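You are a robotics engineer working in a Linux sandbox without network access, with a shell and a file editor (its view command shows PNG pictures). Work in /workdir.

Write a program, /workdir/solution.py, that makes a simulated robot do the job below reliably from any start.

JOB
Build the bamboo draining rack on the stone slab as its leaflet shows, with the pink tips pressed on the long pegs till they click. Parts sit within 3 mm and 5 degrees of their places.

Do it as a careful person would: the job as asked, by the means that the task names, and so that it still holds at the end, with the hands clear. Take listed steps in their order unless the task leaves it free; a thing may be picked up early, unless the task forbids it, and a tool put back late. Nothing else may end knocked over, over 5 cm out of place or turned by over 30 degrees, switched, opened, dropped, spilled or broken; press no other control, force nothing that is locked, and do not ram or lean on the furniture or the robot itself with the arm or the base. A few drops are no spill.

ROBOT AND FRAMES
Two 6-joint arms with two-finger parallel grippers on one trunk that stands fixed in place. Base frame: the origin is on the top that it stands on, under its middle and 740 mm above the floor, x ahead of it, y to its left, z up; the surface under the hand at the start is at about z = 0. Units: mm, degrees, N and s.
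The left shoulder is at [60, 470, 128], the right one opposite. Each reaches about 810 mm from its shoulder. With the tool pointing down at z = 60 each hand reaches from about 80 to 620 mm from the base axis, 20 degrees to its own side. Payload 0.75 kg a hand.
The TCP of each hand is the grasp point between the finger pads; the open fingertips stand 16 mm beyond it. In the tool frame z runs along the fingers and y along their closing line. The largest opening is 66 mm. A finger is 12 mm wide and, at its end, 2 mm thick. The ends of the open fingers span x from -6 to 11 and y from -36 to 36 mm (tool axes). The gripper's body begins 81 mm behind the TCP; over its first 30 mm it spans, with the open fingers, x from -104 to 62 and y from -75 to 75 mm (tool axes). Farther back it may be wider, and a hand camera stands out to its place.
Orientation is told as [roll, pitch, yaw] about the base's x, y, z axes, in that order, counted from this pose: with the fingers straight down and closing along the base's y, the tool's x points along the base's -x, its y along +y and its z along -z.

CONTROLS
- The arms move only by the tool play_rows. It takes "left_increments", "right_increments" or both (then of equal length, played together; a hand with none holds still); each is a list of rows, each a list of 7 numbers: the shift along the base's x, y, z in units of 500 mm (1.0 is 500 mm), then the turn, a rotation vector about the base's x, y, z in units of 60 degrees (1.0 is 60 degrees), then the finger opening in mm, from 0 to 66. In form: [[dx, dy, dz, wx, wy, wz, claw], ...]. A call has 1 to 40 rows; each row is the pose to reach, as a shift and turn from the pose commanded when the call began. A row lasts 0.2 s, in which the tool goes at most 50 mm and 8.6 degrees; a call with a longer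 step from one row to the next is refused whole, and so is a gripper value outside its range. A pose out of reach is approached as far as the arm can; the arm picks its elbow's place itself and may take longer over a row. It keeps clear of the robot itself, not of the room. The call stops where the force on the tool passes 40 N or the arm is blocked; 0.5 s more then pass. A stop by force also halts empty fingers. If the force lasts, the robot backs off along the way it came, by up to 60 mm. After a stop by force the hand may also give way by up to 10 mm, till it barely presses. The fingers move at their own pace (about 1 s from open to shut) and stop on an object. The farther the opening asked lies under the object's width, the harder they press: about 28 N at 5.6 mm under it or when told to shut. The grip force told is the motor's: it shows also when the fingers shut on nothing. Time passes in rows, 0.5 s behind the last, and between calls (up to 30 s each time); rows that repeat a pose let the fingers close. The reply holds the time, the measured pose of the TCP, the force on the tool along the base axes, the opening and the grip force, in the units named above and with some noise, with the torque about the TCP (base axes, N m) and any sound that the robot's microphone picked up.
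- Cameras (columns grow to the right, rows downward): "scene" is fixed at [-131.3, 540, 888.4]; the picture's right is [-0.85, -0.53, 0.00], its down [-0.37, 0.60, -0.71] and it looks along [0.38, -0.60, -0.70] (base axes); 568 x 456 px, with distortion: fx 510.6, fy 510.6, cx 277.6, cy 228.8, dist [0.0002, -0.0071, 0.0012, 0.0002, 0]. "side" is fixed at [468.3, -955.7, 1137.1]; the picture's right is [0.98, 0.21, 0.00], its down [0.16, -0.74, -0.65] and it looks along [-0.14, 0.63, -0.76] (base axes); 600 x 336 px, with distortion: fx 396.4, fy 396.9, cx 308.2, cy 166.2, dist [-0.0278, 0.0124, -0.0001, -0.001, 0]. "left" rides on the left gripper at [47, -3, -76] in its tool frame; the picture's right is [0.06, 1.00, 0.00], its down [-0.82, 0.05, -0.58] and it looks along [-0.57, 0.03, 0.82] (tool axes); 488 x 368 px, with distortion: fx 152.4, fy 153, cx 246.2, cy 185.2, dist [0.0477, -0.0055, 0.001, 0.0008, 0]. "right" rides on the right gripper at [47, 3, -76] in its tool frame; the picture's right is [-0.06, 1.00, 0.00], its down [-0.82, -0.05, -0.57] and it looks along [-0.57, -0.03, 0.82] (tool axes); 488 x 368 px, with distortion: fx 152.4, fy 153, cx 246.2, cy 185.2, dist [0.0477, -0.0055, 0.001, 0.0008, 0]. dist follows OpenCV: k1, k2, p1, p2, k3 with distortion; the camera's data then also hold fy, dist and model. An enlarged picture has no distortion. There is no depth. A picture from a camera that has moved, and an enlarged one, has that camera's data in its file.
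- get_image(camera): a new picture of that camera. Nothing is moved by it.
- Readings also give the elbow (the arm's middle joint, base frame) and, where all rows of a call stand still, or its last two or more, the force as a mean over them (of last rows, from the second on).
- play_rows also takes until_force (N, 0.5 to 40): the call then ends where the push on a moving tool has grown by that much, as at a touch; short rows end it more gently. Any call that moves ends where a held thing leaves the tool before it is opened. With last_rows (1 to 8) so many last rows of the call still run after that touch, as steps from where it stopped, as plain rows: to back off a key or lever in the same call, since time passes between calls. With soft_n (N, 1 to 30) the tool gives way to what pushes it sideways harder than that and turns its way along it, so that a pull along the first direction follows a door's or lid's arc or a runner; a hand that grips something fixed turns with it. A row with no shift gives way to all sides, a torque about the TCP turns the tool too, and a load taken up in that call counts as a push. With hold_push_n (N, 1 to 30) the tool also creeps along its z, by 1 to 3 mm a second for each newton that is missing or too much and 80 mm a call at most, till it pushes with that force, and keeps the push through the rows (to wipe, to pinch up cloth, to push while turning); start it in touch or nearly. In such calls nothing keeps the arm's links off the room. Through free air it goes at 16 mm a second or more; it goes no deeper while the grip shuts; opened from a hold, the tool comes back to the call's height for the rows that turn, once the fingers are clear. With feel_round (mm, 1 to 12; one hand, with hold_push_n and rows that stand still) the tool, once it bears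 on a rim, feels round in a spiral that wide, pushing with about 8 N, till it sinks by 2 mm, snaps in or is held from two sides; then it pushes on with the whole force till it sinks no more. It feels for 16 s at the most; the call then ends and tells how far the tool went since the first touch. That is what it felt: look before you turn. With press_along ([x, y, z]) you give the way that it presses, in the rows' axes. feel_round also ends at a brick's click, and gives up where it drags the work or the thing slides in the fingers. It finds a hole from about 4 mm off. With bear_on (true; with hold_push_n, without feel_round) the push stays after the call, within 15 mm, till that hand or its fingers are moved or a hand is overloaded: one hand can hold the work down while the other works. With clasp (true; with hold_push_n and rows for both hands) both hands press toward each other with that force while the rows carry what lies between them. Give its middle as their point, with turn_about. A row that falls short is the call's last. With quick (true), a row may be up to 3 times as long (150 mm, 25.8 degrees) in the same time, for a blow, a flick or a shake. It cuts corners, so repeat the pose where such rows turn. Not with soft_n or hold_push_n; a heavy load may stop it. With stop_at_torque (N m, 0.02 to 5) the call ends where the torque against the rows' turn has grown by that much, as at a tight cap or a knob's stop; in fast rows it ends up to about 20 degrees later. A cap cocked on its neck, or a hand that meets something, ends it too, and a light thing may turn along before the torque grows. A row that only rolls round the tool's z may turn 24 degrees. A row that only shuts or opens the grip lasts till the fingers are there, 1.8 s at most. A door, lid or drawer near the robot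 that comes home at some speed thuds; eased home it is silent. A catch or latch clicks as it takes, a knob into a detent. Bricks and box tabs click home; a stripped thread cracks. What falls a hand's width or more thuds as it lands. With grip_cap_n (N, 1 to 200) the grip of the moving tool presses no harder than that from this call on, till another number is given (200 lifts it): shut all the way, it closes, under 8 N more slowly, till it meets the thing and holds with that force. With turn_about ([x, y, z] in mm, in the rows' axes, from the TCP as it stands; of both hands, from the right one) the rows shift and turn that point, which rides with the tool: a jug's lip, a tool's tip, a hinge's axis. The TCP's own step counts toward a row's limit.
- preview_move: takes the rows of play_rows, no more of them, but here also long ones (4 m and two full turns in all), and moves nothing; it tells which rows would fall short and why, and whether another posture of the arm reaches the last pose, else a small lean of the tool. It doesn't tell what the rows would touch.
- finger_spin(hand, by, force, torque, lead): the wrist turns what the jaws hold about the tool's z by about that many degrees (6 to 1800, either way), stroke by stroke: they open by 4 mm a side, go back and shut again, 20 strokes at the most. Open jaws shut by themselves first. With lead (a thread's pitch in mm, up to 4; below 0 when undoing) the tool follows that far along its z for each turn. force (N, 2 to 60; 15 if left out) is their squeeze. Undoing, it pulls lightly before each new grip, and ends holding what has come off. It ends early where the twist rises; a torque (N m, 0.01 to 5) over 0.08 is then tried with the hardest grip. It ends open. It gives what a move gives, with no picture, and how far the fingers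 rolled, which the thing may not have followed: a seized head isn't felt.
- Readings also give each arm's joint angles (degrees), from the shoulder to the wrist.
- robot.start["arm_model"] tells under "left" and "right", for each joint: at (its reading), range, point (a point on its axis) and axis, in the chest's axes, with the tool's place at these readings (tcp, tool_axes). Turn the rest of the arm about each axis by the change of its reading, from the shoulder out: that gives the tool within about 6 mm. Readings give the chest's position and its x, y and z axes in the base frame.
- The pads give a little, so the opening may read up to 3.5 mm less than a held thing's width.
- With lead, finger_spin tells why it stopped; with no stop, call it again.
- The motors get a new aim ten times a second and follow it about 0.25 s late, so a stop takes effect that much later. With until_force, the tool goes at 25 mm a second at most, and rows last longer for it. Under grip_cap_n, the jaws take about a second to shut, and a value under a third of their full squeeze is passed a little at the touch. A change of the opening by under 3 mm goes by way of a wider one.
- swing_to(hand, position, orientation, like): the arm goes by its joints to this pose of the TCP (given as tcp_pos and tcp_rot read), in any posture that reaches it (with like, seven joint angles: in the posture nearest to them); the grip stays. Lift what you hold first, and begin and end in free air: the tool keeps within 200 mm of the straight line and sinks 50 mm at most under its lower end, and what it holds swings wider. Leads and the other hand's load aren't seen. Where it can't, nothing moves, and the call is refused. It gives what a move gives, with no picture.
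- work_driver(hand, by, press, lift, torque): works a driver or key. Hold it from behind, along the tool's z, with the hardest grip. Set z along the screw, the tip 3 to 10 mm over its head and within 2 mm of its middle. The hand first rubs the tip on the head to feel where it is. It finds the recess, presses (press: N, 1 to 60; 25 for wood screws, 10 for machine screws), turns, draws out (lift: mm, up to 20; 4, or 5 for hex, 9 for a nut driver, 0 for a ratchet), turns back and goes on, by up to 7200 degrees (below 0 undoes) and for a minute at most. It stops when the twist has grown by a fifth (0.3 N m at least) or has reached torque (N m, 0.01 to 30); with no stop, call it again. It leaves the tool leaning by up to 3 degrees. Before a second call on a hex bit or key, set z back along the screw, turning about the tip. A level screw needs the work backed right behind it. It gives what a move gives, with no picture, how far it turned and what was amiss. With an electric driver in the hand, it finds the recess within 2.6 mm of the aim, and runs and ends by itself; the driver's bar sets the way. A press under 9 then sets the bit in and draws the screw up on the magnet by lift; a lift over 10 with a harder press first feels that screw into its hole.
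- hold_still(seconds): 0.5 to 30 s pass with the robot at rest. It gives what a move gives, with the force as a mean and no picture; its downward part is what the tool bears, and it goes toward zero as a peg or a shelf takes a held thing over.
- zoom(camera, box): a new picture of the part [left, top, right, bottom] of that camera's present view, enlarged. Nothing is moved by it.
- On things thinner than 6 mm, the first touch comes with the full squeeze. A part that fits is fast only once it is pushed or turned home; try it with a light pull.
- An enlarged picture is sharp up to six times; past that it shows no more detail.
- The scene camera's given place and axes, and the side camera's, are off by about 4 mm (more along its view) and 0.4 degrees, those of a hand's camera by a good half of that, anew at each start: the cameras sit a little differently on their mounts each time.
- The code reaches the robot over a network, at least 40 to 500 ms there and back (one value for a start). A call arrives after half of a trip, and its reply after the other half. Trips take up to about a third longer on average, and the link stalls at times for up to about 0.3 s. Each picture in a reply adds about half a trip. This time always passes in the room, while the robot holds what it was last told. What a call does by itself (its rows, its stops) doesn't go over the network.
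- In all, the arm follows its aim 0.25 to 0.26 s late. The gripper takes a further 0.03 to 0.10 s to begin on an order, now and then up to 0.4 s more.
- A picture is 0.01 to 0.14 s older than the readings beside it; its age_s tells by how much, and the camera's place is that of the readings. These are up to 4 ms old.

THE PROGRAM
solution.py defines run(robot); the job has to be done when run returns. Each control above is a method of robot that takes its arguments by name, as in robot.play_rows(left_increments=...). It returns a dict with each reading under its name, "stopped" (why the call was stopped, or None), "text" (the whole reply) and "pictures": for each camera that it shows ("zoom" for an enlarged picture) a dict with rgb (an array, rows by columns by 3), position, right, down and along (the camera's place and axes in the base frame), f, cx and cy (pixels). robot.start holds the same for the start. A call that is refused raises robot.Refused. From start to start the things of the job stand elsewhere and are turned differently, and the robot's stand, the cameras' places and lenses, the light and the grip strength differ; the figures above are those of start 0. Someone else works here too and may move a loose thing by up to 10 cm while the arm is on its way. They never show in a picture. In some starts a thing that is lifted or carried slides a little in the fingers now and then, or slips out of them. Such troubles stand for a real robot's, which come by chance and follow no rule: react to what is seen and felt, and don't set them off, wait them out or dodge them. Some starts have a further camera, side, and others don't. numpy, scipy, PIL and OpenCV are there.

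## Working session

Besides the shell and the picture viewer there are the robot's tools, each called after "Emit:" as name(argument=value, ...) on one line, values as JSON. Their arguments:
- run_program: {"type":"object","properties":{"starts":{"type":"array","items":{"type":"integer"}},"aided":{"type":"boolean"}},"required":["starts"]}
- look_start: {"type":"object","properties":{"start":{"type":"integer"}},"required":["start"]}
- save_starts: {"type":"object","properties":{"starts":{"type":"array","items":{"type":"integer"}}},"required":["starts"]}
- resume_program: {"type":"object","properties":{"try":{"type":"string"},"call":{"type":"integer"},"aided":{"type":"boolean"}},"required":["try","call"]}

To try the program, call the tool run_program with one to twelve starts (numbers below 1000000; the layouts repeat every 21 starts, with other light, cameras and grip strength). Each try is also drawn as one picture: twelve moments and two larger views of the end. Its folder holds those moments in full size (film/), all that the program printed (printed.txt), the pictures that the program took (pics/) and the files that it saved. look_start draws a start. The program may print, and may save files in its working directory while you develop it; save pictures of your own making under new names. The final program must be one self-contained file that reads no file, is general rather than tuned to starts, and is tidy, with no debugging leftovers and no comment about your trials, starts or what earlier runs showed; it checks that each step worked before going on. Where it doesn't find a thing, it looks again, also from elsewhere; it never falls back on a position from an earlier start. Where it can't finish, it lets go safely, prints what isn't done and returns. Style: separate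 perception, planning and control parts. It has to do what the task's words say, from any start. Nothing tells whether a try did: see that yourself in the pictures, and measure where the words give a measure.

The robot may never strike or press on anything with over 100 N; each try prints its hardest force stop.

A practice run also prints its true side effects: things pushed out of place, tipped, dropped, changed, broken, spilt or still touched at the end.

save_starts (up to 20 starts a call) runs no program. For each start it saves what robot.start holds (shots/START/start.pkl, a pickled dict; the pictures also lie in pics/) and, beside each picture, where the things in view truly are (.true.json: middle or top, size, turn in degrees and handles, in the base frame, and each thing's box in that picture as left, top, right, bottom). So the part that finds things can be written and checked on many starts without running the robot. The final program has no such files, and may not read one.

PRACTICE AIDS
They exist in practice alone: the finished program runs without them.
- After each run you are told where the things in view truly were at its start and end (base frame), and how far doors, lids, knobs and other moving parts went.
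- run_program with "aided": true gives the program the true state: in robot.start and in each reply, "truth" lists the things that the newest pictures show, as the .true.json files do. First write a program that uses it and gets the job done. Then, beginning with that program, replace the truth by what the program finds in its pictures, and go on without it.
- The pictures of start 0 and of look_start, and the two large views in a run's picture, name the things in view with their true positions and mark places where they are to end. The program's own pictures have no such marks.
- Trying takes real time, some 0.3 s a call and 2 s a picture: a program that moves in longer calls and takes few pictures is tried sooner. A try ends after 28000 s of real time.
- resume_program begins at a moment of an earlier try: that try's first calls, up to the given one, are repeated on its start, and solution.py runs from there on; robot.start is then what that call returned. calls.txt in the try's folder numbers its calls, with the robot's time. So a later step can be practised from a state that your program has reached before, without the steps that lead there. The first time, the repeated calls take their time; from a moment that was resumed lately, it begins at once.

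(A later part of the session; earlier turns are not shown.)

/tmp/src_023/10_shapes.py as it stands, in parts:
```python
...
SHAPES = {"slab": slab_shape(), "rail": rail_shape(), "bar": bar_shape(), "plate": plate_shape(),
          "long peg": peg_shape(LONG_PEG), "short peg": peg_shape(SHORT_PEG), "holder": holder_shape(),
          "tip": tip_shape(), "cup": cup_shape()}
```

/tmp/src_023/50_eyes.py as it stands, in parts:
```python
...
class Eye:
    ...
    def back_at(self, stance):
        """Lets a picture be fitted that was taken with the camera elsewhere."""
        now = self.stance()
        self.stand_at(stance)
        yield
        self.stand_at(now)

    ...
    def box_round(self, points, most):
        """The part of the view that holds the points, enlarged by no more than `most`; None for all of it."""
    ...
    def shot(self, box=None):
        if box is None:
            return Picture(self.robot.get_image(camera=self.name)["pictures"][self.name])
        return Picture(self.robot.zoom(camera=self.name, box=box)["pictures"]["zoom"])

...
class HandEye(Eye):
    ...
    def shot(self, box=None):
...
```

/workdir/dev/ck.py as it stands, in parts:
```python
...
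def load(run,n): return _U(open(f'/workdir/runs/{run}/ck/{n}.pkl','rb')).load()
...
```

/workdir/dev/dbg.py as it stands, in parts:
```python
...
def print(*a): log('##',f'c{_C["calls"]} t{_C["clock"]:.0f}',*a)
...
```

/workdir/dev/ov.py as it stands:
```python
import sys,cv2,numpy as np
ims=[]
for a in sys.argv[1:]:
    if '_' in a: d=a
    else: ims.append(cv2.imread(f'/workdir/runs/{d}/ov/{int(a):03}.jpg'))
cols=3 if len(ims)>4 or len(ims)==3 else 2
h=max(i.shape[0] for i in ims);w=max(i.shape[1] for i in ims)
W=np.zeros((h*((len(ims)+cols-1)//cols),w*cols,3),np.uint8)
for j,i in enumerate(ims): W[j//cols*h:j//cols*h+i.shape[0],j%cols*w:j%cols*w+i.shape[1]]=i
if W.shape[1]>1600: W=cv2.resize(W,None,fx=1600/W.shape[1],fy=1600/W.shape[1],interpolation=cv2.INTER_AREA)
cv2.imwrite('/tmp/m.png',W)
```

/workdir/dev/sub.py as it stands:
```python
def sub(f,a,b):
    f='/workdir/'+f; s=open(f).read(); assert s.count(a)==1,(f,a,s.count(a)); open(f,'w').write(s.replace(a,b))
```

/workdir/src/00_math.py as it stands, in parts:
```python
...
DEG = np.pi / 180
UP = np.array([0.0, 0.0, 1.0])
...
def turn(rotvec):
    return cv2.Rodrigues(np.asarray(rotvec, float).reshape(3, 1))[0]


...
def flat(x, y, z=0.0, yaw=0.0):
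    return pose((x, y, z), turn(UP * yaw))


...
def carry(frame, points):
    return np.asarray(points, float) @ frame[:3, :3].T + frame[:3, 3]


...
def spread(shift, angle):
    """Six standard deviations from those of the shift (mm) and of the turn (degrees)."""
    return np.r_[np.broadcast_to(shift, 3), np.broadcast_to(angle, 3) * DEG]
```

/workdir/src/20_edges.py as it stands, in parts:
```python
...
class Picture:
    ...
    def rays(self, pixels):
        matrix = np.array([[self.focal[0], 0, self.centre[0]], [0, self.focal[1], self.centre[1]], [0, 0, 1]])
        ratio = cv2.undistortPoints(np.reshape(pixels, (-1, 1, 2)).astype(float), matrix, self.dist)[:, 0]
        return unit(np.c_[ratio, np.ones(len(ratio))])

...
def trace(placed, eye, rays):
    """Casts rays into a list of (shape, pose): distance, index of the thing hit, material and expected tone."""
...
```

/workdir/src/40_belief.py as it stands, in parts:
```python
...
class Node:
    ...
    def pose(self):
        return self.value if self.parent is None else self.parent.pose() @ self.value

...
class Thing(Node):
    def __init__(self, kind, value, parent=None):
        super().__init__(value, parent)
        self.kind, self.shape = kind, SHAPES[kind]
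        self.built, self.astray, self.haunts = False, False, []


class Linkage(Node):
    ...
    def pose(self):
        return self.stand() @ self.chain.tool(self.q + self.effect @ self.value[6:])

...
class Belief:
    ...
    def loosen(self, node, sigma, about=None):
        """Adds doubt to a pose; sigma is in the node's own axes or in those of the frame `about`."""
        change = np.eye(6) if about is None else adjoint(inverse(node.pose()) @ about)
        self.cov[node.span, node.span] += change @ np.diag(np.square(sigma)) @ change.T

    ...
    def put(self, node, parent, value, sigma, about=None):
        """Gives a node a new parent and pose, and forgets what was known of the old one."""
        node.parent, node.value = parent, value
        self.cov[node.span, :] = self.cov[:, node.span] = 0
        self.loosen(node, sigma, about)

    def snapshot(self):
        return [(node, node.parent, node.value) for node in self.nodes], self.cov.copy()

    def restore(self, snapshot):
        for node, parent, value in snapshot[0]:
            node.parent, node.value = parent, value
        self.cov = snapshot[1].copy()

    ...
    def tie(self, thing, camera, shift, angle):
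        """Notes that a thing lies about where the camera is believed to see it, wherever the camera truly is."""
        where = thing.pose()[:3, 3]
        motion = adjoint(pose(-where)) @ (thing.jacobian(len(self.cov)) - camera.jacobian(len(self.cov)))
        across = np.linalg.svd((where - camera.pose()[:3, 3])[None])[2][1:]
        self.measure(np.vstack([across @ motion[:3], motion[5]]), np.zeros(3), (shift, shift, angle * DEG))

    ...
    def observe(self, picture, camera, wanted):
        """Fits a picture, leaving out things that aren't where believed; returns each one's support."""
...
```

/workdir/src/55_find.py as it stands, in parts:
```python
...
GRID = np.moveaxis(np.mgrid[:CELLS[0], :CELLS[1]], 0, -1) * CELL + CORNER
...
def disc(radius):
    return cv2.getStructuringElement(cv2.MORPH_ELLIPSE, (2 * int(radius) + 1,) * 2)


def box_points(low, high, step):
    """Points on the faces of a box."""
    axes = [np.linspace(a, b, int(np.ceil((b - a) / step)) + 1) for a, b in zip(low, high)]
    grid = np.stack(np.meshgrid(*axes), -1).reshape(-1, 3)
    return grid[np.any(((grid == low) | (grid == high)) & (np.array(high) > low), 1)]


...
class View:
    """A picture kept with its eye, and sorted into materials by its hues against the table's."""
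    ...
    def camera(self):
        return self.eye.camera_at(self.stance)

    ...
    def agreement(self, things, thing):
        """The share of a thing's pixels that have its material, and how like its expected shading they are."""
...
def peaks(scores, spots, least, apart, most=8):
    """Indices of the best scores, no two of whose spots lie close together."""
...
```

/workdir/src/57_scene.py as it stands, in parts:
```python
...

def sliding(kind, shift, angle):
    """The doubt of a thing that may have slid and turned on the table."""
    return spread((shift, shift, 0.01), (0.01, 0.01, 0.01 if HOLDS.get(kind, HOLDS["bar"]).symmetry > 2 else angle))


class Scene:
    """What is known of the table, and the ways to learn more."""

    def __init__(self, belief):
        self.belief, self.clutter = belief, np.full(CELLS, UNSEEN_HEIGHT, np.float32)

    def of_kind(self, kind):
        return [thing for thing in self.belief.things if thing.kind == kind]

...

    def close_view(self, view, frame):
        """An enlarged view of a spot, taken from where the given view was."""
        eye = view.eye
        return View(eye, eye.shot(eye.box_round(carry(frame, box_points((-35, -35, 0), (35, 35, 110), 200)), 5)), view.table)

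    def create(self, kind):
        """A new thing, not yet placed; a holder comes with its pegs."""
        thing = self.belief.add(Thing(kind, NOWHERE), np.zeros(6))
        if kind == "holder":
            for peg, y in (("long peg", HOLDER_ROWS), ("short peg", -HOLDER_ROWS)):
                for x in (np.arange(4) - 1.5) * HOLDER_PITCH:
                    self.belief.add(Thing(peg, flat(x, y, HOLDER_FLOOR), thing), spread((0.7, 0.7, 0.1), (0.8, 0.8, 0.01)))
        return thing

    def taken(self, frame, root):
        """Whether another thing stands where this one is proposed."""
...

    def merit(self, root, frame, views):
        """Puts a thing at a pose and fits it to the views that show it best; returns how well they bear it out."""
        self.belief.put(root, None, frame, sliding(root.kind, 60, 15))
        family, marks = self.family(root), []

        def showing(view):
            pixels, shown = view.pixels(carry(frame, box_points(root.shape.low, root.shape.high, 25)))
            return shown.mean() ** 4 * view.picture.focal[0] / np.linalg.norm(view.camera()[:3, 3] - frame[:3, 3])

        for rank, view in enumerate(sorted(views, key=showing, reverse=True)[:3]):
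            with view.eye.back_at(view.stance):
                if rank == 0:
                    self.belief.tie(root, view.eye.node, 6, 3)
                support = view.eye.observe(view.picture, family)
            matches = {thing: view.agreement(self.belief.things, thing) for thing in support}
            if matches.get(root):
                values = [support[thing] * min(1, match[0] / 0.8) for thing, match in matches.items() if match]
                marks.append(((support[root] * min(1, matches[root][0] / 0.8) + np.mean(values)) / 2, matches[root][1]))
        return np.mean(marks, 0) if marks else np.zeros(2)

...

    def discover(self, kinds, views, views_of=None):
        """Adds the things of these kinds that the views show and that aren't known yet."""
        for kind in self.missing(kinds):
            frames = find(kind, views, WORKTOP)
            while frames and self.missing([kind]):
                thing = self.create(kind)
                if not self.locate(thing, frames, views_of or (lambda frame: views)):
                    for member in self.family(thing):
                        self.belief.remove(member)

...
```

```bash
cd /workdir && sed -n 33,227p src/55_find.py
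```

```text
def solids_of(thing):
    """A thing as convex pieces, each given by its corners in the base frame."""
    pieces = [box_points(low, high, 1e3) for low, high in thing.shape.boxes]
    pieces += [column(x, y, max(r0, r1), z0, z1) for x, y, r0, z0, r1, z1, _ in thing.shape.cones]
    return [carry(thing.pose(), piece) for piece in pieces]


class View:
    """A picture kept with its eye, and sorted into materials by its hues against the table's."""

    def __init__(self, eye, picture, table=None):
        self.eye, self.picture, self.stance = eye, picture, eye.stance()
        self.table = self.table_tone() if table is None else table
        level, warm, green = np.moveaxis(picture.tones - self.table, -1, 0)
        plain = ramp(np.abs(green), 0.07, 0.04)
        self.level = np.where(warm < 0.25, level, np.nan)
        materials = {
            TABLE: ramp(np.abs(warm), 0.065, 0.045) * plain * ramp(level, -0.4, -0.3),
            STONE: ramp(np.abs(warm), 0.12, 0.07) * plain * ramp(level, -0.6, -0.45),
            BAMBOO: ramp(warm, 0.25, 0.45) * ramp(warm, 1.25, 1.1) * ramp(green, -0.03, 0.02) * ramp(green, 0.35, 0.25),
            PINK: ramp(warm, 0.08, 0.18) * ramp(warm, 0.75, 0.6) * ramp(green + 0.15 * warm, -0.005, -0.04) * ramp(level, -0.5, -0.35),
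            WHITE: ramp(warm, 0.035, 0.075) * ramp(warm, 0.35, 0.25) * plain * ramp(level, -0.6, -0.45),
            GREEN: ramp(level, -0.12, -0.24) * ramp(green - 0.15 * warm, 0.02, 0.06) * ramp(np.abs(warm), 0.3, 0.15)}
        self.materials = {material: share.astype(np.float16) for material, share in materials.items()}

    def table_tone(self):
        """The table is the coolest of the large, light surfaces."""
        picture = self.picture
        spots = np.mgrid[0:560:8, -480:480:8, 0:1].reshape(3, -1).T
        pixels, shown = self.pixels(spots)
        pixels = np.rint(pixels[shown]).astype(int)
        tones = picture.tones[pixels[:, 1], pixels[:, 0]] if shown.sum() > 60 else picture.tones[picture.hidden == 0]
        tones = tones[tones[:, 0] > np.percentile(tones[:, 0], 70) - 0.3]
        return np.median(tones[np.abs(tones[:, 1] - np.percentile(tones[:, 1], 30)) < 0.03], 0)

    def camera(self):
        return self.eye.camera_at(self.stance)

    def pixels(self, points):
        seen = carry(inverse(self.camera()), points)
        pixels = self.picture.project(seen)
        return pixels, self.picture.shows(pixels) & (seen[..., 2] > 10)

    def layer(self, image, height):
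        """An image laid on a level plane over the grid; NaN where it shows that plane badly or not at all."""
        points = np.dstack([GRID, np.full(CELLS, height)])
        pixels, shown = self.pixels(points)
        sight = self.camera()[:3, 3] - points
        distance = np.linalg.norm(sight, axis=-1)
        shown &= (sight[..., 2] > 0.45 * distance) & (distance < 4.2 * self.picture.focal[0])
        return np.where(shown, Picture.sample(image.astype(np.float32), pixels), np.nan)

    def silhouettes(self, things):
        """Where known things are in the picture: the distance to their far side, and where their material shows."""
        camera, depth = self.camera(), np.zeros(self.picture.hidden.shape, np.float32)
        borne_out = np.zeros(depth.shape, np.uint8)
        for thing in things:
            own = np.zeros_like(depth)
            for solid in solids_of(thing):
                seen = carry(inverse(camera), solid)
                if seen[:, 2].min() > 10:
                    outline = np.rint(np.clip(self.picture.project(seen), -3000, 3000)).astype(np.int32)
                    cv2.fillConvexPoly(own, cv2.convexHull(outline), float(np.linalg.norm(seen, axis=1).max() + 20))
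            borne_out |= (own > 0) & (self.materials[thing.shape.material] > 0.4)
            depth = np.maximum(depth, own)
        return cv2.dilate(depth, disc(4)), cv2.dilate(borne_out, disc(4))

    def agreement(self, things, thing):
        """The share of a thing's pixels that have its material, and how like its expected shading they are."""
        camera, picture = self.camera(), self.picture
        corners = self.pixels(carry(thing.pose(), box_points(thing.shape.low, thing.shape.high, 40)))[0]
        low, high = np.clip(corners.min(0), 0, picture.size - 1), np.clip(corners.max(0), 0, picture.size - 1)
        step = max(1, np.sqrt(np.prod(high - low) / 5000))
        pixels = np.rint(np.mgrid[low[0]:high[0] + 0.1:step, low[1]:high[1] + 0.1:step].reshape(2, -1).T).astype(int)
        rays = picture.rays(pixels) @ camera[:3, :3].T
        _, owner, _, tones = trace([(other.shape, other.pose()) for other in things], camera[:3, 3], rays)
        own = (owner == things.index(thing)) & picture.shows(pixels)
        if own.sum() < 12:
            return None
        x, y = pixels[own].T
        expected, actual = (level - level.mean() for level in (tones[own, 0], picture.tones[y, x, 0]))
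        return float(self.materials[thing.shape.material][y, x].mean()), float(unit(expected) @ unit(actual))


def known_mean(values, axis, default):
    """The mean of the values that aren't NaN, and their share."""
    known = np.isfinite(values)
    count = known.sum(axis)
    return np.where(count > 0, np.where(known, values, 0).sum(axis) / np.maximum(count, 1), default), known.mean(axis)


def fused(views, pick, height):
    return known_mean(np.array([view.layer(pick(view), height) for view in views]), 0, np.nan)[0]


def peaks(scores, spots, least, apart, most=8):
    """Indices of the best scores, no two of whose spots lie close together."""
    found = []
    for index in np.argsort(-scores)[:2000]:
        if scores[index] < least or len(found) == most:
            break
        if all(np.linalg.norm(spots[index] - spots[other]) > apart for other in found):
            found.append(index)
    return found


def patch(xs, ys):
    return np.array([(x, y) for x in xs for y in ys], float)


def sweep(layer, spots, groups, step):
    """For each yaw in steps of degrees, the layer's values at each group of points laid on each spot."""
    flat_layer, origin = np.pad(layer, 60, constant_values=np.nan).astype(np.float32), np.array(cells_of(spots)).T + 60
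    for yaw in np.arange(0, 180, step) * DEG:
        offsets = [np.rint(group @ turn(UP * yaw)[:2, :2].T / CELL).astype(int) @ (flat_layer.shape[1], 1) for group in groups]
        yield yaw, [flat_layer.ravel()[(origin @ (flat_layer.shape[1], 1))[:, None] + offset] for offset in offsets]


def best_poses(results, spots, least, apart):
    yaws, scores = (np.array(values) for values in zip(*results))
    return [flat(*spots[i], 0, yaws[scores[:, i].argmax()]) for i in peaks(scores.max(0), spots, least, apart)]


def find_blocks(views, region, material, length, width, height, hole=0.0):
    """Likely poses of a block of one material."""
    def shade(view):
        return np.where(view.materials[BAMBOO] > 0.3, np.nan, view.materials[GREEN]) if material == GREEN else view.materials[material]

    layer = fused(views, shade, 0.7 * height)
    near = cv2.dilate((layer > 0.6).astype(np.uint8), disc(hole / CELL + 2 * (hole > 0))) > 0
    spots = GRID[::2, ::2][(near & region)[::2, ::2]]
    if not len(spots):
        return []
    along, across = np.linspace(-1, 1, 13) * (length / 2 - 7), np.linspace(-1, 1, 2 + 2 * (width > 30)) * max(width / 2 - 7, 2)
    inner, gap = patch(along, across), 6 + 0.35 * height
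    groups = [inner[np.linalg.norm(inner, axis=1) >= hole + 3 * (hole > 0)]]
    groups += [patch(side * (length / 2 + gap + np.array([0, 4])), across) for side in (-1, 1)]
    groups += [patch(along, [side * (width / 2 + gap)]) for side in (-1, 1)] + [patch((-7, 7), (-7, 7))]
    results = []
    for yaw, values in sweep(layer, spots, groups, 3 if length > 200 else 5):
        inside, seen = known_mean(values[0], 1, 0)
        outside = [known_mean(group, 1, 0.3 if material == GREEN else 1)[0] for group in values[1:]]
        spill = 0.5 * np.maximum(outside[0], outside[1]) + 0.25 * (outside[2] + outside[3]) + 0.4 * outside[4] * (hole > 0)
        results.append((yaw, inside - spill - 0.8 * np.maximum((0.6 if material == GREEN else 0.95) - seen, 0)))
    return best_poses(results, spots, 0.55, 22)


def find_slabs(views, region):
    """Likely poses of a rectangle that is darker than the table all round."""
    layer = fused(views, lambda view: view.level, SLAB_TOP)
    stony = cv2.blur(np.nan_to_num(fused(views, lambda view: view.materials[STONE], SLAB_TOP), nan=0.7), (41, 41))
    spots = GRID[::3, ::3][((stony > 0.45) & region & np.isfinite(layer))[::3, ::3]]
    if not len(spots):
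        return []
    groups = [group for side in (-1, 1) for gap in (-9, 14)
              for group in (patch(np.linspace(-140, 140, 7), [side * (80 + gap)]), patch([side * (160 + gap)], np.linspace(-60, 60, 4)))]
    results = []
    for yaw, values in sweep(layer, spots, groups, 5):
        steps = [values[i + 2] - values[i] for i in (0, 1, 4, 5)]
        sides = np.array([np.nan_to_num(np.where(step > 0.42, 0, np.clip(step / 0.1, -1, 1)), nan=0.3).mean(1) for step in steps])
        results.append((yaw, 0.6 * sides.mean(0) + 0.4 * sides.min(0)))
    return best_poses(results, spots, 0.4, 40)[:3]


def smoothed(layer, radius):
    kernel = disc(radius / CELL).astype(np.float32)
    return cv2.filter2D(np.nan_to_num(layer).astype(np.float32), -1, kernel / kernel.sum())


def find_tips(views, region):
    layer = fused(views, lambda view: view.materials[PINK], TIP_HEIGHT / 2)
    scores = (1.4 * smoothed(layer, 7) - 1.5 * smoothed(layer, 27))[region]
    return [flat(*GRID[region][i]) for i in peaks(scores, GRID[region], 0.45, 15)]


def find_cups(views, region):
    layers = [fused(views, lambda view: view.materials[WHITE], height) for height in (15, 55, 100)]
    inner = np.array([smoothed(layer, CUP_RADIUS - 2) for layer in layers])
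    outer = np.array([smoothed(layer, 2.5 * CUP_RADIUS) for layer in layers])
    scores = (0.5 * (inner.min(0) + inner.mean(0)) - 0.8 * outer.mean(0))[region]
    return [flat(*GRID[region][i]) for i in peaks(scores, GRID[region], 0.15, 25, 6)]


def find(kind, views, region):
    """Likely poses, best first, of a kind of thing that stands on the table within a region of the grid."""
    if kind in ("slab", "tip", "cup"):
        return {"slab": find_slabs, "tip": find_tips, "cup": find_cups}[kind](views, region)
    if kind.endswith("peg"):
        return []
    shape = SHAPES[kind]
    length, width, _ = shape.high - shape.low
    return find_blocks(views, region, shape.material, length, width, shape.boxes[:, 1, 2].max(), 22.4 * (kind == "plate"))
```

```bash
cd /workdir && sed -n 85,236p src/10_shapes.py
```

```text
        for x, y, r0, z0, r1, z1, _ in self.cones:
            corners += [(x - max(r0, r1), y - max(r0, r1), z0), (x + max(r0, r1), y + max(r0, r1), z1)]
        self.low, self.high = np.min(corners, 0), np.max(corners, 0)
        self.middle = (self.low + self.high) / 2
        return self

    def edges(self, eye):
        """Edge points and their tangents as seen from the eye, in the part's frame, and which show both faces."""
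        centre, along, face, other = (self.rows[:, i:i + 3] for i in (0, 3, 6, 9))
        radius, side = self.rows[:, 12:13], self.rows[:, 13:14]
        sight = eye - centre
        normal, outward = unit(np.cross(along, sight)), unit(face + other)
        normal *= np.where(side != 0, side, np.sign(np.sum(normal * outward, 1, keepdims=True)))
        both = (np.sum(face * sight, 1) > 0) & (np.sum(other * sight, 1) > 0)
        normal[both] = outward[both]
        return centre + radius * normal, along, both & (np.sum(face * other, 1) < 0.99)

    @staticmethod
    def enter(low, high, eye, rays):
        """Which rays meet a box, at what distance and through the face of which axis."""
        a, b = (low - eye) / rays, (high - eye) / rays
        near, far = np.minimum(a, b), np.maximum(a, b)
        first = np.maximum(np.maximum(near[:, 0], near[:, 1]), near[:, 2])
        last = np.minimum(np.minimum(far[:, 0], far[:, 1]), far[:, 2])
        return (first < last) & (last > 0), first, near

    def cast(self, eye, rays):
        """For each ray: distance to the first hit, the normal there and the material."""
        depth = np.full(len(rays), np.inf)
        normal = np.zeros((len(rays), 3))
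        material = np.full(len(rays), self.material)
        for low, high in self.boxes:
            meets, first, near = self.enter(low, high, eye, rays)
            hit = np.flatnonzero(meets & (first < depth))
            depth[hit], normal[hit] = first[hit], -np.eye(3)[near[hit].argmax(1)] * np.sign(rays[hit])
        for x, y, r0, z0, r1, z1, stuff in self.cones:
            origin = eye - (x, y, z0)
            slope = (r1 - r0) / (z1 - z0)
            base = r0 + slope * origin[2]
            a = rays[:, 0] ** 2 + rays[:, 1] ** 2 - (slope * rays[:, 2]) ** 2
            b = rays[:, :2] @ origin[:2] - base * slope * rays[:, 2]
            square = b * b - a * (origin[:2] @ origin[:2] - base * base)
            wall = (-b - np.sqrt(np.abs(square))) / np.where(np.abs(a) < 1e-12, 1e-12, a)
            height = origin[2] + wall * rays[:, 2]
            hit = (square > 0) & (height > 0) & (height < z1 - z0) & (wall > 0) & (wall < depth)
            outward = unit(origin[:2] + wall[hit, None] * rays[hit, :2])
            depth[hit], material[hit] = wall[hit], stuff
            normal[hit] = unit(np.c_[outward, np.full(len(outward), -slope)])
            for level, radius, sign in ((z1 - z0, r1, 1), (0, r0, -1)):
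                lid = (level - origin[2]) / rays[:, 2]
                inside = np.sum((origin[:2] + lid[:, None] * rays[:, :2]) ** 2, 1) < radius ** 2
                hit = inside & (lid > 0) & (lid < depth)
                depth[hit], normal[hit], material[hit] = lid[hit], UP * sign, stuff
        hit = np.flatnonzero(np.isfinite(depth))
        points = eye + depth[hit, None] * rays[hit]
        for x, y, z, radius, through in self.holes:
            inside = (np.hypot(points[:, 0] - x, points[:, 1] - y) < radius) & (np.abs(points[:, 2] - z) < 0.1)
            normal[hit[inside]] = -UP
            leave = points[inside] - rays[hit[inside]] / rays[hit[inside], 2:] * through
            depth[hit[inside][np.hypot(leave[:, 0] - x, leave[:, 1] - y) < radius]] = np.inf
        return depth, normal, material


SLAB_TOP, PIN_HEIGHT, PIN_X, GAUGE = 14.0, 8.0, 112.5, 50.0
RAIL_HEIGHT, NOTCH_FLOOR, NOTCHES, DOWEL_X, DOWEL_HEIGHT = 24.0, 16.0, (-135.0, -90.0, -45.0, 0.0), 95.0, 13.0
BAR_HEIGHT, BAR_LAP, PLATE_HEIGHT = 20.0, 6.0, 14.0
LONG_PEG, SHORT_PEG, SPIGOT, PEG_FOOT = 125.0, 80.0, 10.0, 20.0
HOLDER_TOP, HOLDER_FLOOR, HOLDER_PITCH, HOLDER_ROWS = 26.0, 6.0, 41.0, 22.0
TIP_RADIUS, TIP_HEIGHT = 8.5, 18.5
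CUP_RADIUS, CUP_HEIGHT = 21.7, 105.0
EASED = 0.6


def slab_shape():
    shape = Shape(STONE)
    shape.add_box((-160, -80, 4), (160, 80, SLAB_TOP))
    for s in (-1, 1):
        shape.add_line((-160, s * 80, SLAB_TOP), (160, s * 80, SLAB_TOP), UP, (0, s, 0), 2.5, 6)
        shape.add_line((s * 160, -80, SLAB_TOP), (s * 160, 80, SLAB_TOP), UP, (s, 0, 0), 2.5, 6)
        for x in (-PIN_X, PIN_X):
            shape.add_turned(x, s * GAUGE, [(3, SLAB_TOP, 0), (3, SLAB_TOP + PIN_HEIGHT, 1)], STEEL)
    return shape.finish()


def rail_shape():
    shape = Shape(BAMBOO)
    outline, ends = [(-155, 0), (155, 0), (155, RAIL_HEIGHT)], [155]
    for x in NOTCHES[::-1]:
        high, low = x + 10.35, x - 10.35
        outline += [(high, RAIL_HEIGHT), (high, NOTCH_FLOOR), (low, NOTCH_FLOOR), (low, RAIL_HEIGHT)]
        ends += [high, low]
        shape.add_hole(x, 0, NOTCH_FLOOR, 6.5)
    shape.add_prism(outline + [(-155, RAIL_HEIGHT)], 11, EASED)
    shape.add_box((-155, -11, 0), (155, 11, NOTCH_FLOOR))
    for high, low in np.reshape(ends + [-155], (-1, 2)):
        shape.add_box((low, -11, 0), (high, 11, RAIL_HEIGHT))
    shape.add_turned(DOWEL_X, 0, [(4, RAIL_HEIGHT, 0), (4, RAIL_HEIGHT + DOWEL_HEIGHT, 1.2)])
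    return shape.finish()


def bar_shape():
    shape = Shape(BAMBOO)
    outline = [(72, 0), (72, BAR_HEIGHT), (-72, BAR_HEIGHT), (-72, 0)]
    for x in (-GAUGE, GAUGE):
        outline += [(x - 11.5, 0), (x - 11.5, BAR_LAP), (x + 11.5, BAR_LAP), (x + 11.5, 0)]
        shape.add_hole(x, 0, BAR_HEIGHT, 6.5, BAR_HEIGHT - BAR_LAP)
    shape.add_prism(outline, 10, EASED)
    shape.add_box((-72, -10, BAR_LAP), (72, 10, BAR_HEIGHT))
    for low, high in ((-72, -GAUGE - 11.5), (11.5 - GAUGE, GAUGE - 11.5), (GAUGE + 11.5, 72)):
        shape.add_box((low, -10, 0), (high, 10, BAR_LAP))
    return shape.finish()


def plate_shape():
    shape = Shape(BAMBOO)
    shape.add_block(72, 29, PLATE_HEIGHT, EASED)
    for x, radius in ((-GAUGE, 4.6), (0, 22.4), (GAUGE, 4.6)):
        shape.add_hole(x, 0, PLATE_HEIGHT, radius, PLATE_HEIGHT)
    return shape.finish()


def peg_shape(length):
    shape = Shape(BAMBOO)
    neck = length - SPIGOT
    top = [(6, neck, 1.0), (4, neck, 0), (4, length, 1.2)] if length == LONG_PEG else [(6, length, 1.8)]
    shape.add_turned(0, 0, [(6, 0, 1.8)] + top)
    return shape.finish()


def holder_shape():
    shape = Shape(GREEN)
    shape.add_block(75.5, 37, HOLDER_TOP, 0.0)
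    return shape.finish()


def tip_shape():
    shape = Shape(PINK)
    shape.add_turned(0, 0, [(TIP_RADIUS, 0, 0.5), (TIP_RADIUS, TIP_HEIGHT - 4, 0.5), (4.5, TIP_HEIGHT, 0.5)])
    return shape.finish()


def cup_shape():
    shape = Shape(WHITE)
    shape.add_turned(0, 0, [(CUP_RADIUS, 0, 2), (CUP_RADIUS, CUP_HEIGHT, 0.6)])
    shape.add_hole(0, 0, CUP_HEIGHT, 18)
    return shape.finish()


SHAPES = {"slab": slab_shape(), "rail": rail_shape(), "bar": bar_shape(), "plate": plate_shape(),
          "long peg": peg_shape(LONG_PEG), "short peg": peg_shape(SHORT_PEG), "holder": holder_shape(),
          "tip": tip_shape(), "cup": cup_shape()}
```

```bash
cd /workdir && python3 - <<'E'
import json,glob
d=json.load(open('shots/10/pics/000_right.true.json')); print([k for k in d]); print([t['name'] for t in d['things']]); print(d['things'][0]); print([t for t in d['things'] if 'tip' in t['name'] or 'cup' in t['name']][:2])
E
ls runs/028_start15/ runs/028_start15/pics | head -12; python3 dev/ov.py 028_start15 171 172 178 179
```

```text
['time_s', 'things']
['drip slab', 'notched rail', 'notched rail', 'cross bar', 'cross bar', 'cross bar', 'cross bar', 'long peg', 'long peg', 'long peg', 'long peg', 'short peg', 'short peg', 'short peg', 'short peg', 'cup plate']
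{'name': 'drip slab', 'centre': [299.0, -130.0, 11.0], 'size': [320.0, 160.0, 22.0], 'yaw': -90.0, 'tilt': 0, 'foot_top_z': [0.0, 22.0], 'box': [289, -8, 500, 127]}
[{'name': 'cup plate', 'centre': [547.0, 237.0, 7.0], 'size': [58.0, 144.0, 14.0], 'yaw': 174.0, 'tilt': 0, 'foot_top_z': [0.0, 14.0], 'box': [476, 171, 496, 177]}]
runs/028_start15/:
calls.txt
ck
film
film.png
log.txt
ov
pics
printed.txt
solution.py
terrain.png
```

View /tmp/m.png

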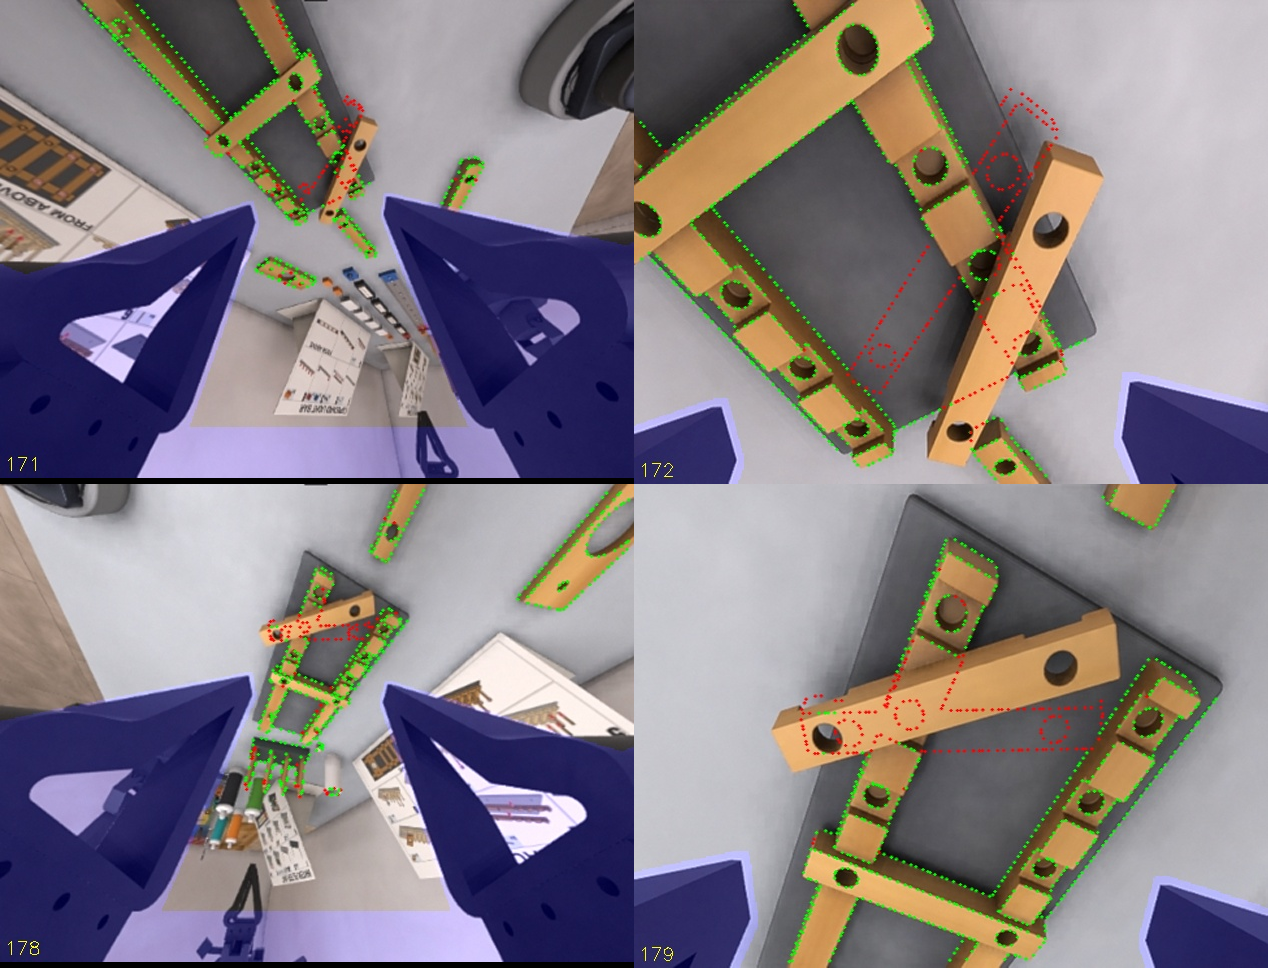

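```bash
cd /workdir
grep -n "^def trace" -A26 src/20_edges.py; grep -n "^class Picture" -A52 src/20_edges.py
```

```text
69:def trace(placed, eye, rays):
70-    """Casts rays into a list of (shape, pose): distance, index of the thing hit, material and expected tone."""
71-    depth = np.where(rays[:, 2] < -1e-6, -eye[2] / np.minimum(rays[:, 2], -1e-6), 1e5) + 5
72-    owner, material, upness = np.full(len(rays), -1), np.full(len(rays), TABLE), np.ones(len(rays))
73-    for index, (shape, frame) in enumerate(placed):
74-        origin, local = carry(inverse(frame), eye), rays @ frame[:3, :3] + 1e-12
75-        near = np.flatnonzero(shape.enter(shape.low, shape.high, origin, local)[0])
76-        if len(near):
77-            far, normal, stuff = shape.cast(origin, local[near])
78-            first = far < depth[near]
79-            hit = near[first]
80-            depth[hit], owner[hit], material[hit] = far[first], index, stuff[first]
81-            upness[hit] = normal[first] @ frame[2, :3]
82-    tones = TONES[material].copy()
83-    tones[:, 0] += 0.22 * (upness - 1)
84-    return depth, owner, material, tones
85-
86-
87-class Edges:
88-    """The edge points that a picture should show of some things, with the change of tone across each."""
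89-
90-    def __init__(self, picture, camera, placed, wanted, spacing=5.0):
91-        self.picture = picture
92-        to_camera, eye = inverse(camera), camera[:3, 3]
93-        parts = [np.zeros((0, 11))]
94-        for index in wanted:
95-            shape, frame = placed[index]
8:class Picture:
9-    """One picture with its lens and with the camera's pose as the robot tells it."""
10-
11-    def __init__(self, data):
12-        self.rgb = np.ascontiguousarray(data["rgb"])
13-        self.size = np.array(self.rgb.shape[1::-1])
14-        self.focal = np.array([data["f"], data.get("fy", data["f"])])
15-        self.centre = np.array([data["cx"], data["cy"]])
16-        self.dist = np.array(data.get("dist", np.zeros(5)), float)
17-        axes = np.array([data["right"], data["down"], data["along"]], float).T
18-        self.told = pose(data["position"], Rotation.from_matrix(axes).as_matrix())
19-        self.smooth = cv2.GaussianBlur(self.rgb.astype(np.float32), (0, 0), 0.7)
20-        self.tones = tone(self.smooth)
21-        self.hidden = np.zeros(self.rgb.shape[:2], np.uint8)
22-        self.maps = {}
23-
24-    def project(self, points):
25-        """Pixels of points given in the camera's axes; those far outside the view stay outside."""
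26-        ratio = points[..., :2] / np.maximum(points[..., 2:], 1e-3)
27-        x, y = ratio[..., 0], ratio[..., 1]
28-        k1, k2, p1, p2 = self.dist[:4]
29-        r2 = np.minimum(x * x + y * y, 5.0)
30-        gain, xy = 1 + k1 * r2 + k2 * r2 * r2, np.clip(x * y, -5, 5)
31-        bent = np.stack([x * gain + 2 * p1 * xy + p2 * (r2 + 2 * np.minimum(x * x, 5)),
32-                         y * gain + 2 * p2 * xy + p1 * (r2 + 2 * np.minimum(y * y, 5))], -1)
33-        return bent * self.focal + self.centre
34-
35-    def rays(self, pixels):
36-        matrix = np.array([[self.focal[0], 0, self.centre[0]], [0, self.focal[1], self.centre[1]], [0, 0, 1]])
37-        ratio = cv2.undistortPoints(np.reshape(pixels, (-1, 1, 2)).astype(float), matrix, self.dist)[:, 0]
38-        return unit(np.c_[ratio, np.ones(len(ratio))])
39-
40-    def slopes(self, points):
41-        """Pixels, and how they move with the points (n by 2 by 3)."""
42-        pixels = self.project(points)
43-        return pixels, np.stack([(self.project(points + step) - pixels) / 0.01 for step in np.eye(3) * 0.01], -1)
44-
45-    def shows(self, pixels, border=2):
46-        inside = np.all((pixels >= border) & (pixels <= self.size - 1 - border), -1)
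47-        index = np.clip(np.rint(pixels), 0, self.size - 1).astype(int)
48-        return inside & (self.hidden[index[..., 1], index[..., 0]] == 0)
49-
50-    def distances(self, hue, heading):
51-        """Pixels to the nearest step of one kind of tone that rises toward one of twelve headings."""
52-        if hue not in self.maps:
53-            level = self.tones @ STEP_KINDS[hue]
54-            rise = [cv2.Sobel(level, cv2.CV_32F, dx, 1 - dx) / 8 for dx in (1, 0)]
55-            size = np.hypot(*rise)
56-            ridge = size >= 0.75 * cv2.dilate(size, np.ones((3, 3), np.uint8))
57-            self.maps[hue] = np.where((size > STEP_FLOORS[hue]) & ridge, np.arctan2(rise[1], rise[0]), 99)
58-        if (hue, heading) not in self.maps:
59-            angle = self.maps[hue]
60-            step = (angle < 9) & (np.cos(angle - np.float32(heading * 30 * DEG)) > np.cos(27 * DEG))
```

```bash
cd /workdir && grep -n "middle" src/*.py | grep -v '"""' | head; cat > src/56_search.py <<'E'

# ======================================================================== perception: a part that fell

def laid(shape):
    """The pose that puts a part's middle at the origin and its long axis along x."""
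    return pose(rotation=turn((0, 90 * DEG * shape.round, 0))) @ pose(-shape.middle)


def lookalikes(kind, frame):
    """The poses in which a part has much the same outline as when it lies along the x axis of a frame."""
    if kind == "tip":
        frame = pose(frame[:3, 3])
        turns = [turn(UP * yaw * DEG) for yaw in range(0, 360, 30)] + [turn((0, pitch * DEG, 0)) for pitch in (-90, 90)]
    else:
        turns = [turn(UP * yaw * DEG) @ turn((roll * DEG, 0, 0))
                 for yaw in ((0, 180) if kind in ("rail", "long peg", "cup") else (0,))
                 for roll in ((0, 90, 180, 270) if kind in ("rail", "bar") else (0,))]
    return [frame @ pose(rotation=rotation) @ laid(SHAPES[kind]) for rotation in turns]


class Search:
    """Finds a part that may lie anyhow, by where views show its material and the known things don't explain it."""

    LEVELS = np.arange(5, 72, 6)

    def __init__(self, belief, thing):
        self.belief, self.thing, self.maps = belief, thing, {}
        self.broad = thing.kind == "plate"
        half = np.abs(laid(thing.shape)[:3, :3] @ thing.shape.size) * (0.48, 0.45 if self.broad else 0.35, 0.35)
        self.length, self.body = half[0], box_points(-half, half, half[0] / 8 + 5)

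    def maps_of(self, view):
        """For each pixel, the distance of the known things and how much it speaks for the part or against it."""
        if view not in self.maps:
            camera, material, (width, height) = view.camera(), self.thing.shape.material, view.picture.size
            pixels = np.moveaxis(np.mgrid[0.5:height:2, 0.5:width:2], 0, -1)[..., ::-1]
            placed = [(other.shape, other.pose()) for other in self.belief.things if other is not self.thing]
            depth, _, expected, _ = trace(placed, camera[:3, 3], view.picture.rays(pixels) @ camera[:3, :3].T)
            depth, explained = (cv2.resize(image.reshape(pixels.shape[:2]).astype(np.float32), None, fx=2, fy=2, interpolation=cv2.INTER_NEAREST)
                                for image in (depth, expected == material))
            share = view.materials[material].astype(np.float32)
            explained = cv2.dilate(explained, disc(1 + view.picture.focal[0] / 250))[:height, :width]
            self.maps[view] = depth, share * (1 - 0.9 * explained) - 1.3 * (1 - share)
        return self.maps[view]

    def gain(self, views, points):
        total = np.zeros(points.shape[:-1])
        for view in views:
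            depth, gain = self.maps_of(view)
            pixels, shown = view.pixels(points)
            x, y = np.moveaxis(np.clip(np.rint(pixels), 0, view.picture.size - 1).astype(int), -1, 0)
            total += gain[y, x] * (shown & (np.linalg.norm(points - view.camera()[:3, 3], axis=-1) < depth[y, x]))
        return total

    def grow(self, views, seed):
        """The score and the frame of the best way to lay the part through a point."""
        random, count = self.belief.random, 2400
        pitches = np.where(random.random(count) < 0.5, 0, np.minimum(random.uniform(0, 115 if self.thing.shape.round else 50, count), 90))
        angles = np.c_[random.uniform(-np.pi, np.pi, count), -pitches * DEG, np.zeros(count)]
        along = Rotation.from_euler("ZYX", angles).apply((self.length, 0, 0)) * random.uniform(-1, 1, (count, 1))
        trials = np.c_[seed + along + random.normal(size=(count, 3)) * (3, 3, 6), angles]
        scale = np.r_[1, 1, 1, 1 / self.length, 1 / self.length, self.broad / 30]
        for width in (10, 8, 6, 4, 3, 2, 1.5, 1):
            points = Rotation.from_euler("ZYX", trials[:, 3:]).as_matrix() @ self.body.T + trials[:, :3, None]
            scores = self.gain(views, np.swapaxes(points, 1, 2)).mean(1) - trials[:, 2] / 1000 - 0.1 * np.abs(np.sin(2 * trials[:, 4]))
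            best = trials[np.argsort(-scores)[:15]]
            trials = np.vstack([best, np.repeat(best, 20, 0) + random.normal(size=(300, 6)) * random.random((300, 6)) * width * scale])
        return scores.max(), pose(best[0, :3], Rotation.from_euler("ZYX", best[0, 3:]).as_matrix())

    def frames(self, views, region):
        """Likely frames, best first, along whose x axis the part lies within a region of the grid."""
        inside = region[::2, ::2]
        seeds = np.array([np.c_[GRID[::2, ::2][inside], np.full(inside.sum(), level)] for level in self.LEVELS])
        volume = np.zeros(inside.shape + (len(self.LEVELS),), np.float32)
        volume[inside] = self.gain(views, seeds).T
        gains = (volume - 0.8 * cv2.blur(np.maximum(volume, 0), (19, 19)) - self.LEVELS / 1000)[inside].T.ravel()
        found = [self.grow(views, seeds.reshape(-1, 3)[i]) for i in peaks(gains, seeds.reshape(-1, 3), 0.4, 45, 4)]
        return [frame for score, frame in sorted(found, key=lambda pair: -pair[0]) if score > 0.1]
E
python3 - <<'E'
exec(open('dev/sub.py').read())
sub('src/10_shapes.py','''        self.middle = (self.low + self.high) / 2
''','''        self.round = not len(self.boxes)
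        low, high = (self.low, self.high) if self.round else (self.boxes[:, 0].min(0), self.boxes[:, 1].max(0))
        self.middle, self.size = (low + high) / 2, high - low
''')
sub('src/40_belief.py','''        self.built, self.astray, self.haunts = False, False, []
''','''        self.built, self.astray, self.fell, self.haunts = False, False, False, []

    def middle(self):
        return carry(self.pose(), self.shape.middle)

    def upright(self):
        """Whether it stands on its foot, on the table or in a seat."""
        return self.parent is not None or (self.value[2, 2] > np.cos(4 * DEG) and self.value[2, 3] < 4)
''')
f='src/57_scene.py'
a=open(f).read()
i=a.index('def sliding'); j=a.index('class Scene')
a=a[:i]+'''def sliding(thing, shift, angle):
    """The doubt of a thing that may have slid and turned on what bears it, and the frame in which that is given."""
    spins_unseen = thing.shape.round and abs(thing.pose()[2, 2]) > 0.99
    return spread((shift, shift, 0.01), (0.01, 0.01, 0.01 if spins_unseen else angle)), pose(thing.middle())


def tumbled(thing):
    """The doubt of a part that was found by its rough outline, and the frame in which that is given."""
    angles = (14, 14, 0.01) if thing.kind == "tip" else (5, 5, 0.01) if thing.shape.round else (8, 4, 4)
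    return spread(3 if thing.kind == "tip" else 5, angles), thing.pose() @ pose(thing.shape.middle)


'''+a[j:]
i=a.index('    def close_view'); j=a.index('    def create')
a=a[:i]+'''    def close_view(self, view, spot, radius):
        """An enlarged view of the space round a spot, taken from where the given view was."""
        eye = view.eye
        return View(eye, eye.shot(eye.box_round(spot + box_points(-np.ones(3), np.ones(3), 2) * radius, 5)), view.table)

'''+a[j:]
i=a.index('    def merit'); j=a.index('    def discover')
a=a[:i]+'''    def merit(self, root, frame, views, fallen):
        """Puts a thing at a pose and fits it to the views that show it best; returns how well they bear it out."""
        self.belief.put(root, None, frame, np.zeros(6))
        self.belief.loosen(root, *tumbled(root) if fallen else sliding(root, 60, 15))
        family, marks = self.family(root), []

        def showing(view):
            pixels, shown = view.pixels(carry(frame, box_points(root.shape.low, root.shape.high, 25)))
            return shown.mean() ** 4 * view.picture.focal[0] / np.linalg.norm(view.camera()[:3, 3] - frame[:3, 3])

        for rank, view in enumerate(sorted(views, key=showing, reverse=True)[:3]):
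            with view.eye.back_at(view.stance):
                if rank == 0 and not fallen:
                    self.belief.tie(root, view.eye.node, 6, 3)
                support = view.eye.observe(view.picture, family)
            matches = {thing: view.agreement(self.belief.things, thing) for thing in support}
            if matches.get(root):
                values = [support[thing] * min(1, match[0] / 0.8) for thing, match in matches.items() if match]
                marks.append(((support[root] * min(1, matches[root][0] / 0.8) + np.mean(values)) / 2, matches[root][1]))
        return np.mean(marks, 0) if marks else np.zeros(2)

    def adopt(self, root, frames, views, fallen=False):
        """Gives a thing the best of several poses, if the views bear that out."""
        before, trials = self.belief.snapshot(), []
        for frame in frames:
            merit, shading = self.merit(root, frame, views, fallen)
            trials.append((merit + 0.5 * shading * (fallen or root.kind == "rail"), merit, self.belief.snapshot()))
            self.belief.restore(before)
        _, merit, state = max(trials, key=lambda trial: trial[0])
        self.belief.restore(state if merit > 0.55 else before)
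        return merit > 0.55

    def locate(self, root, frames, views_of):
        """Tries likely poses on the table for a thing, either way round if that matters; True once one is borne out."""
        while frames:
            frame = frames.pop(0)
            spins = (0, np.pi) if root.kind in ("rail", "holder") else (np.pi * (frame[:3, 0] @ root.pose()[:3, 0] < 0),)
            if not self.taken(frame, root) and self.adopt(root, [frame @ flat(0, 0, 0, spin) for spin in spins], views_of(frame)):
                return True
        return False

'''+a[j:]
open(f,'w').write(a)
E
grep -n "sliding\|close_view" src/*.py
```

```text
src/10_shapes.py:88:        self.middle = (self.low + self.high) / 2
src/30_chain.py:65:        middles = (points[1:4] + np.vstack([points[2:4], tool[:3, 3]])) / 2
src/30_chain.py:66:        moments = np.cross(middles - points[:, None], -UP) * np.array([0.008, 0.007, 0.009])[:, None]
src/50_eyes.py:56:        middle = np.clip((low + high) / 2, half, size - half)
src/50_eyes.py:57:        return [int(round(v)) for v in np.r_[middle - half, middle + half]]
src/57_scene.py:16:def sliding(thing, shift, angle):
src/57_scene.py:58:    def close_view(self, view, spot, radius):
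src/57_scene.py:84:        self.belief.loosen(root, *tumbled(root) if fallen else sliding(root, 60, 15))
src/80_job.py:88:        return [self.scene.close_view(self.scene.view(arm.eye), frame)]
src/80_job.py:109:                self.belief.put(thing, haunt.base, haunt.frame, sliding(thing.kind, 2, 1))
src/80_job.py:123:            closer = (lambda frame: [self.scene.close_view(views[-1], frame)]) if thing.kind in SMALL else (lambda frame: views)
src/80_job.py:145:        self.belief.loosen(root, sliding(root.kind, 1.2, 0.5))
src/80_job.py:163:            self.belief.loosen(root, sliding(root.kind, 2.5, 1))
src/80_job.py:232:        self.belief.put(thing, None, flat(*where[:2, 3], 0, yaw_of(where)), sliding(thing.kind, 2.5, 1))
src/80_job.py:264:        self.belief.loosen(root, sliding(root.kind, 0.8, 0.25))
src/80_job.py:343:            self.belief.put(thing, None, flat(*where[:2, 3], 0, yaw_of(where)), sliding(thing.kind, 1, 1))
```

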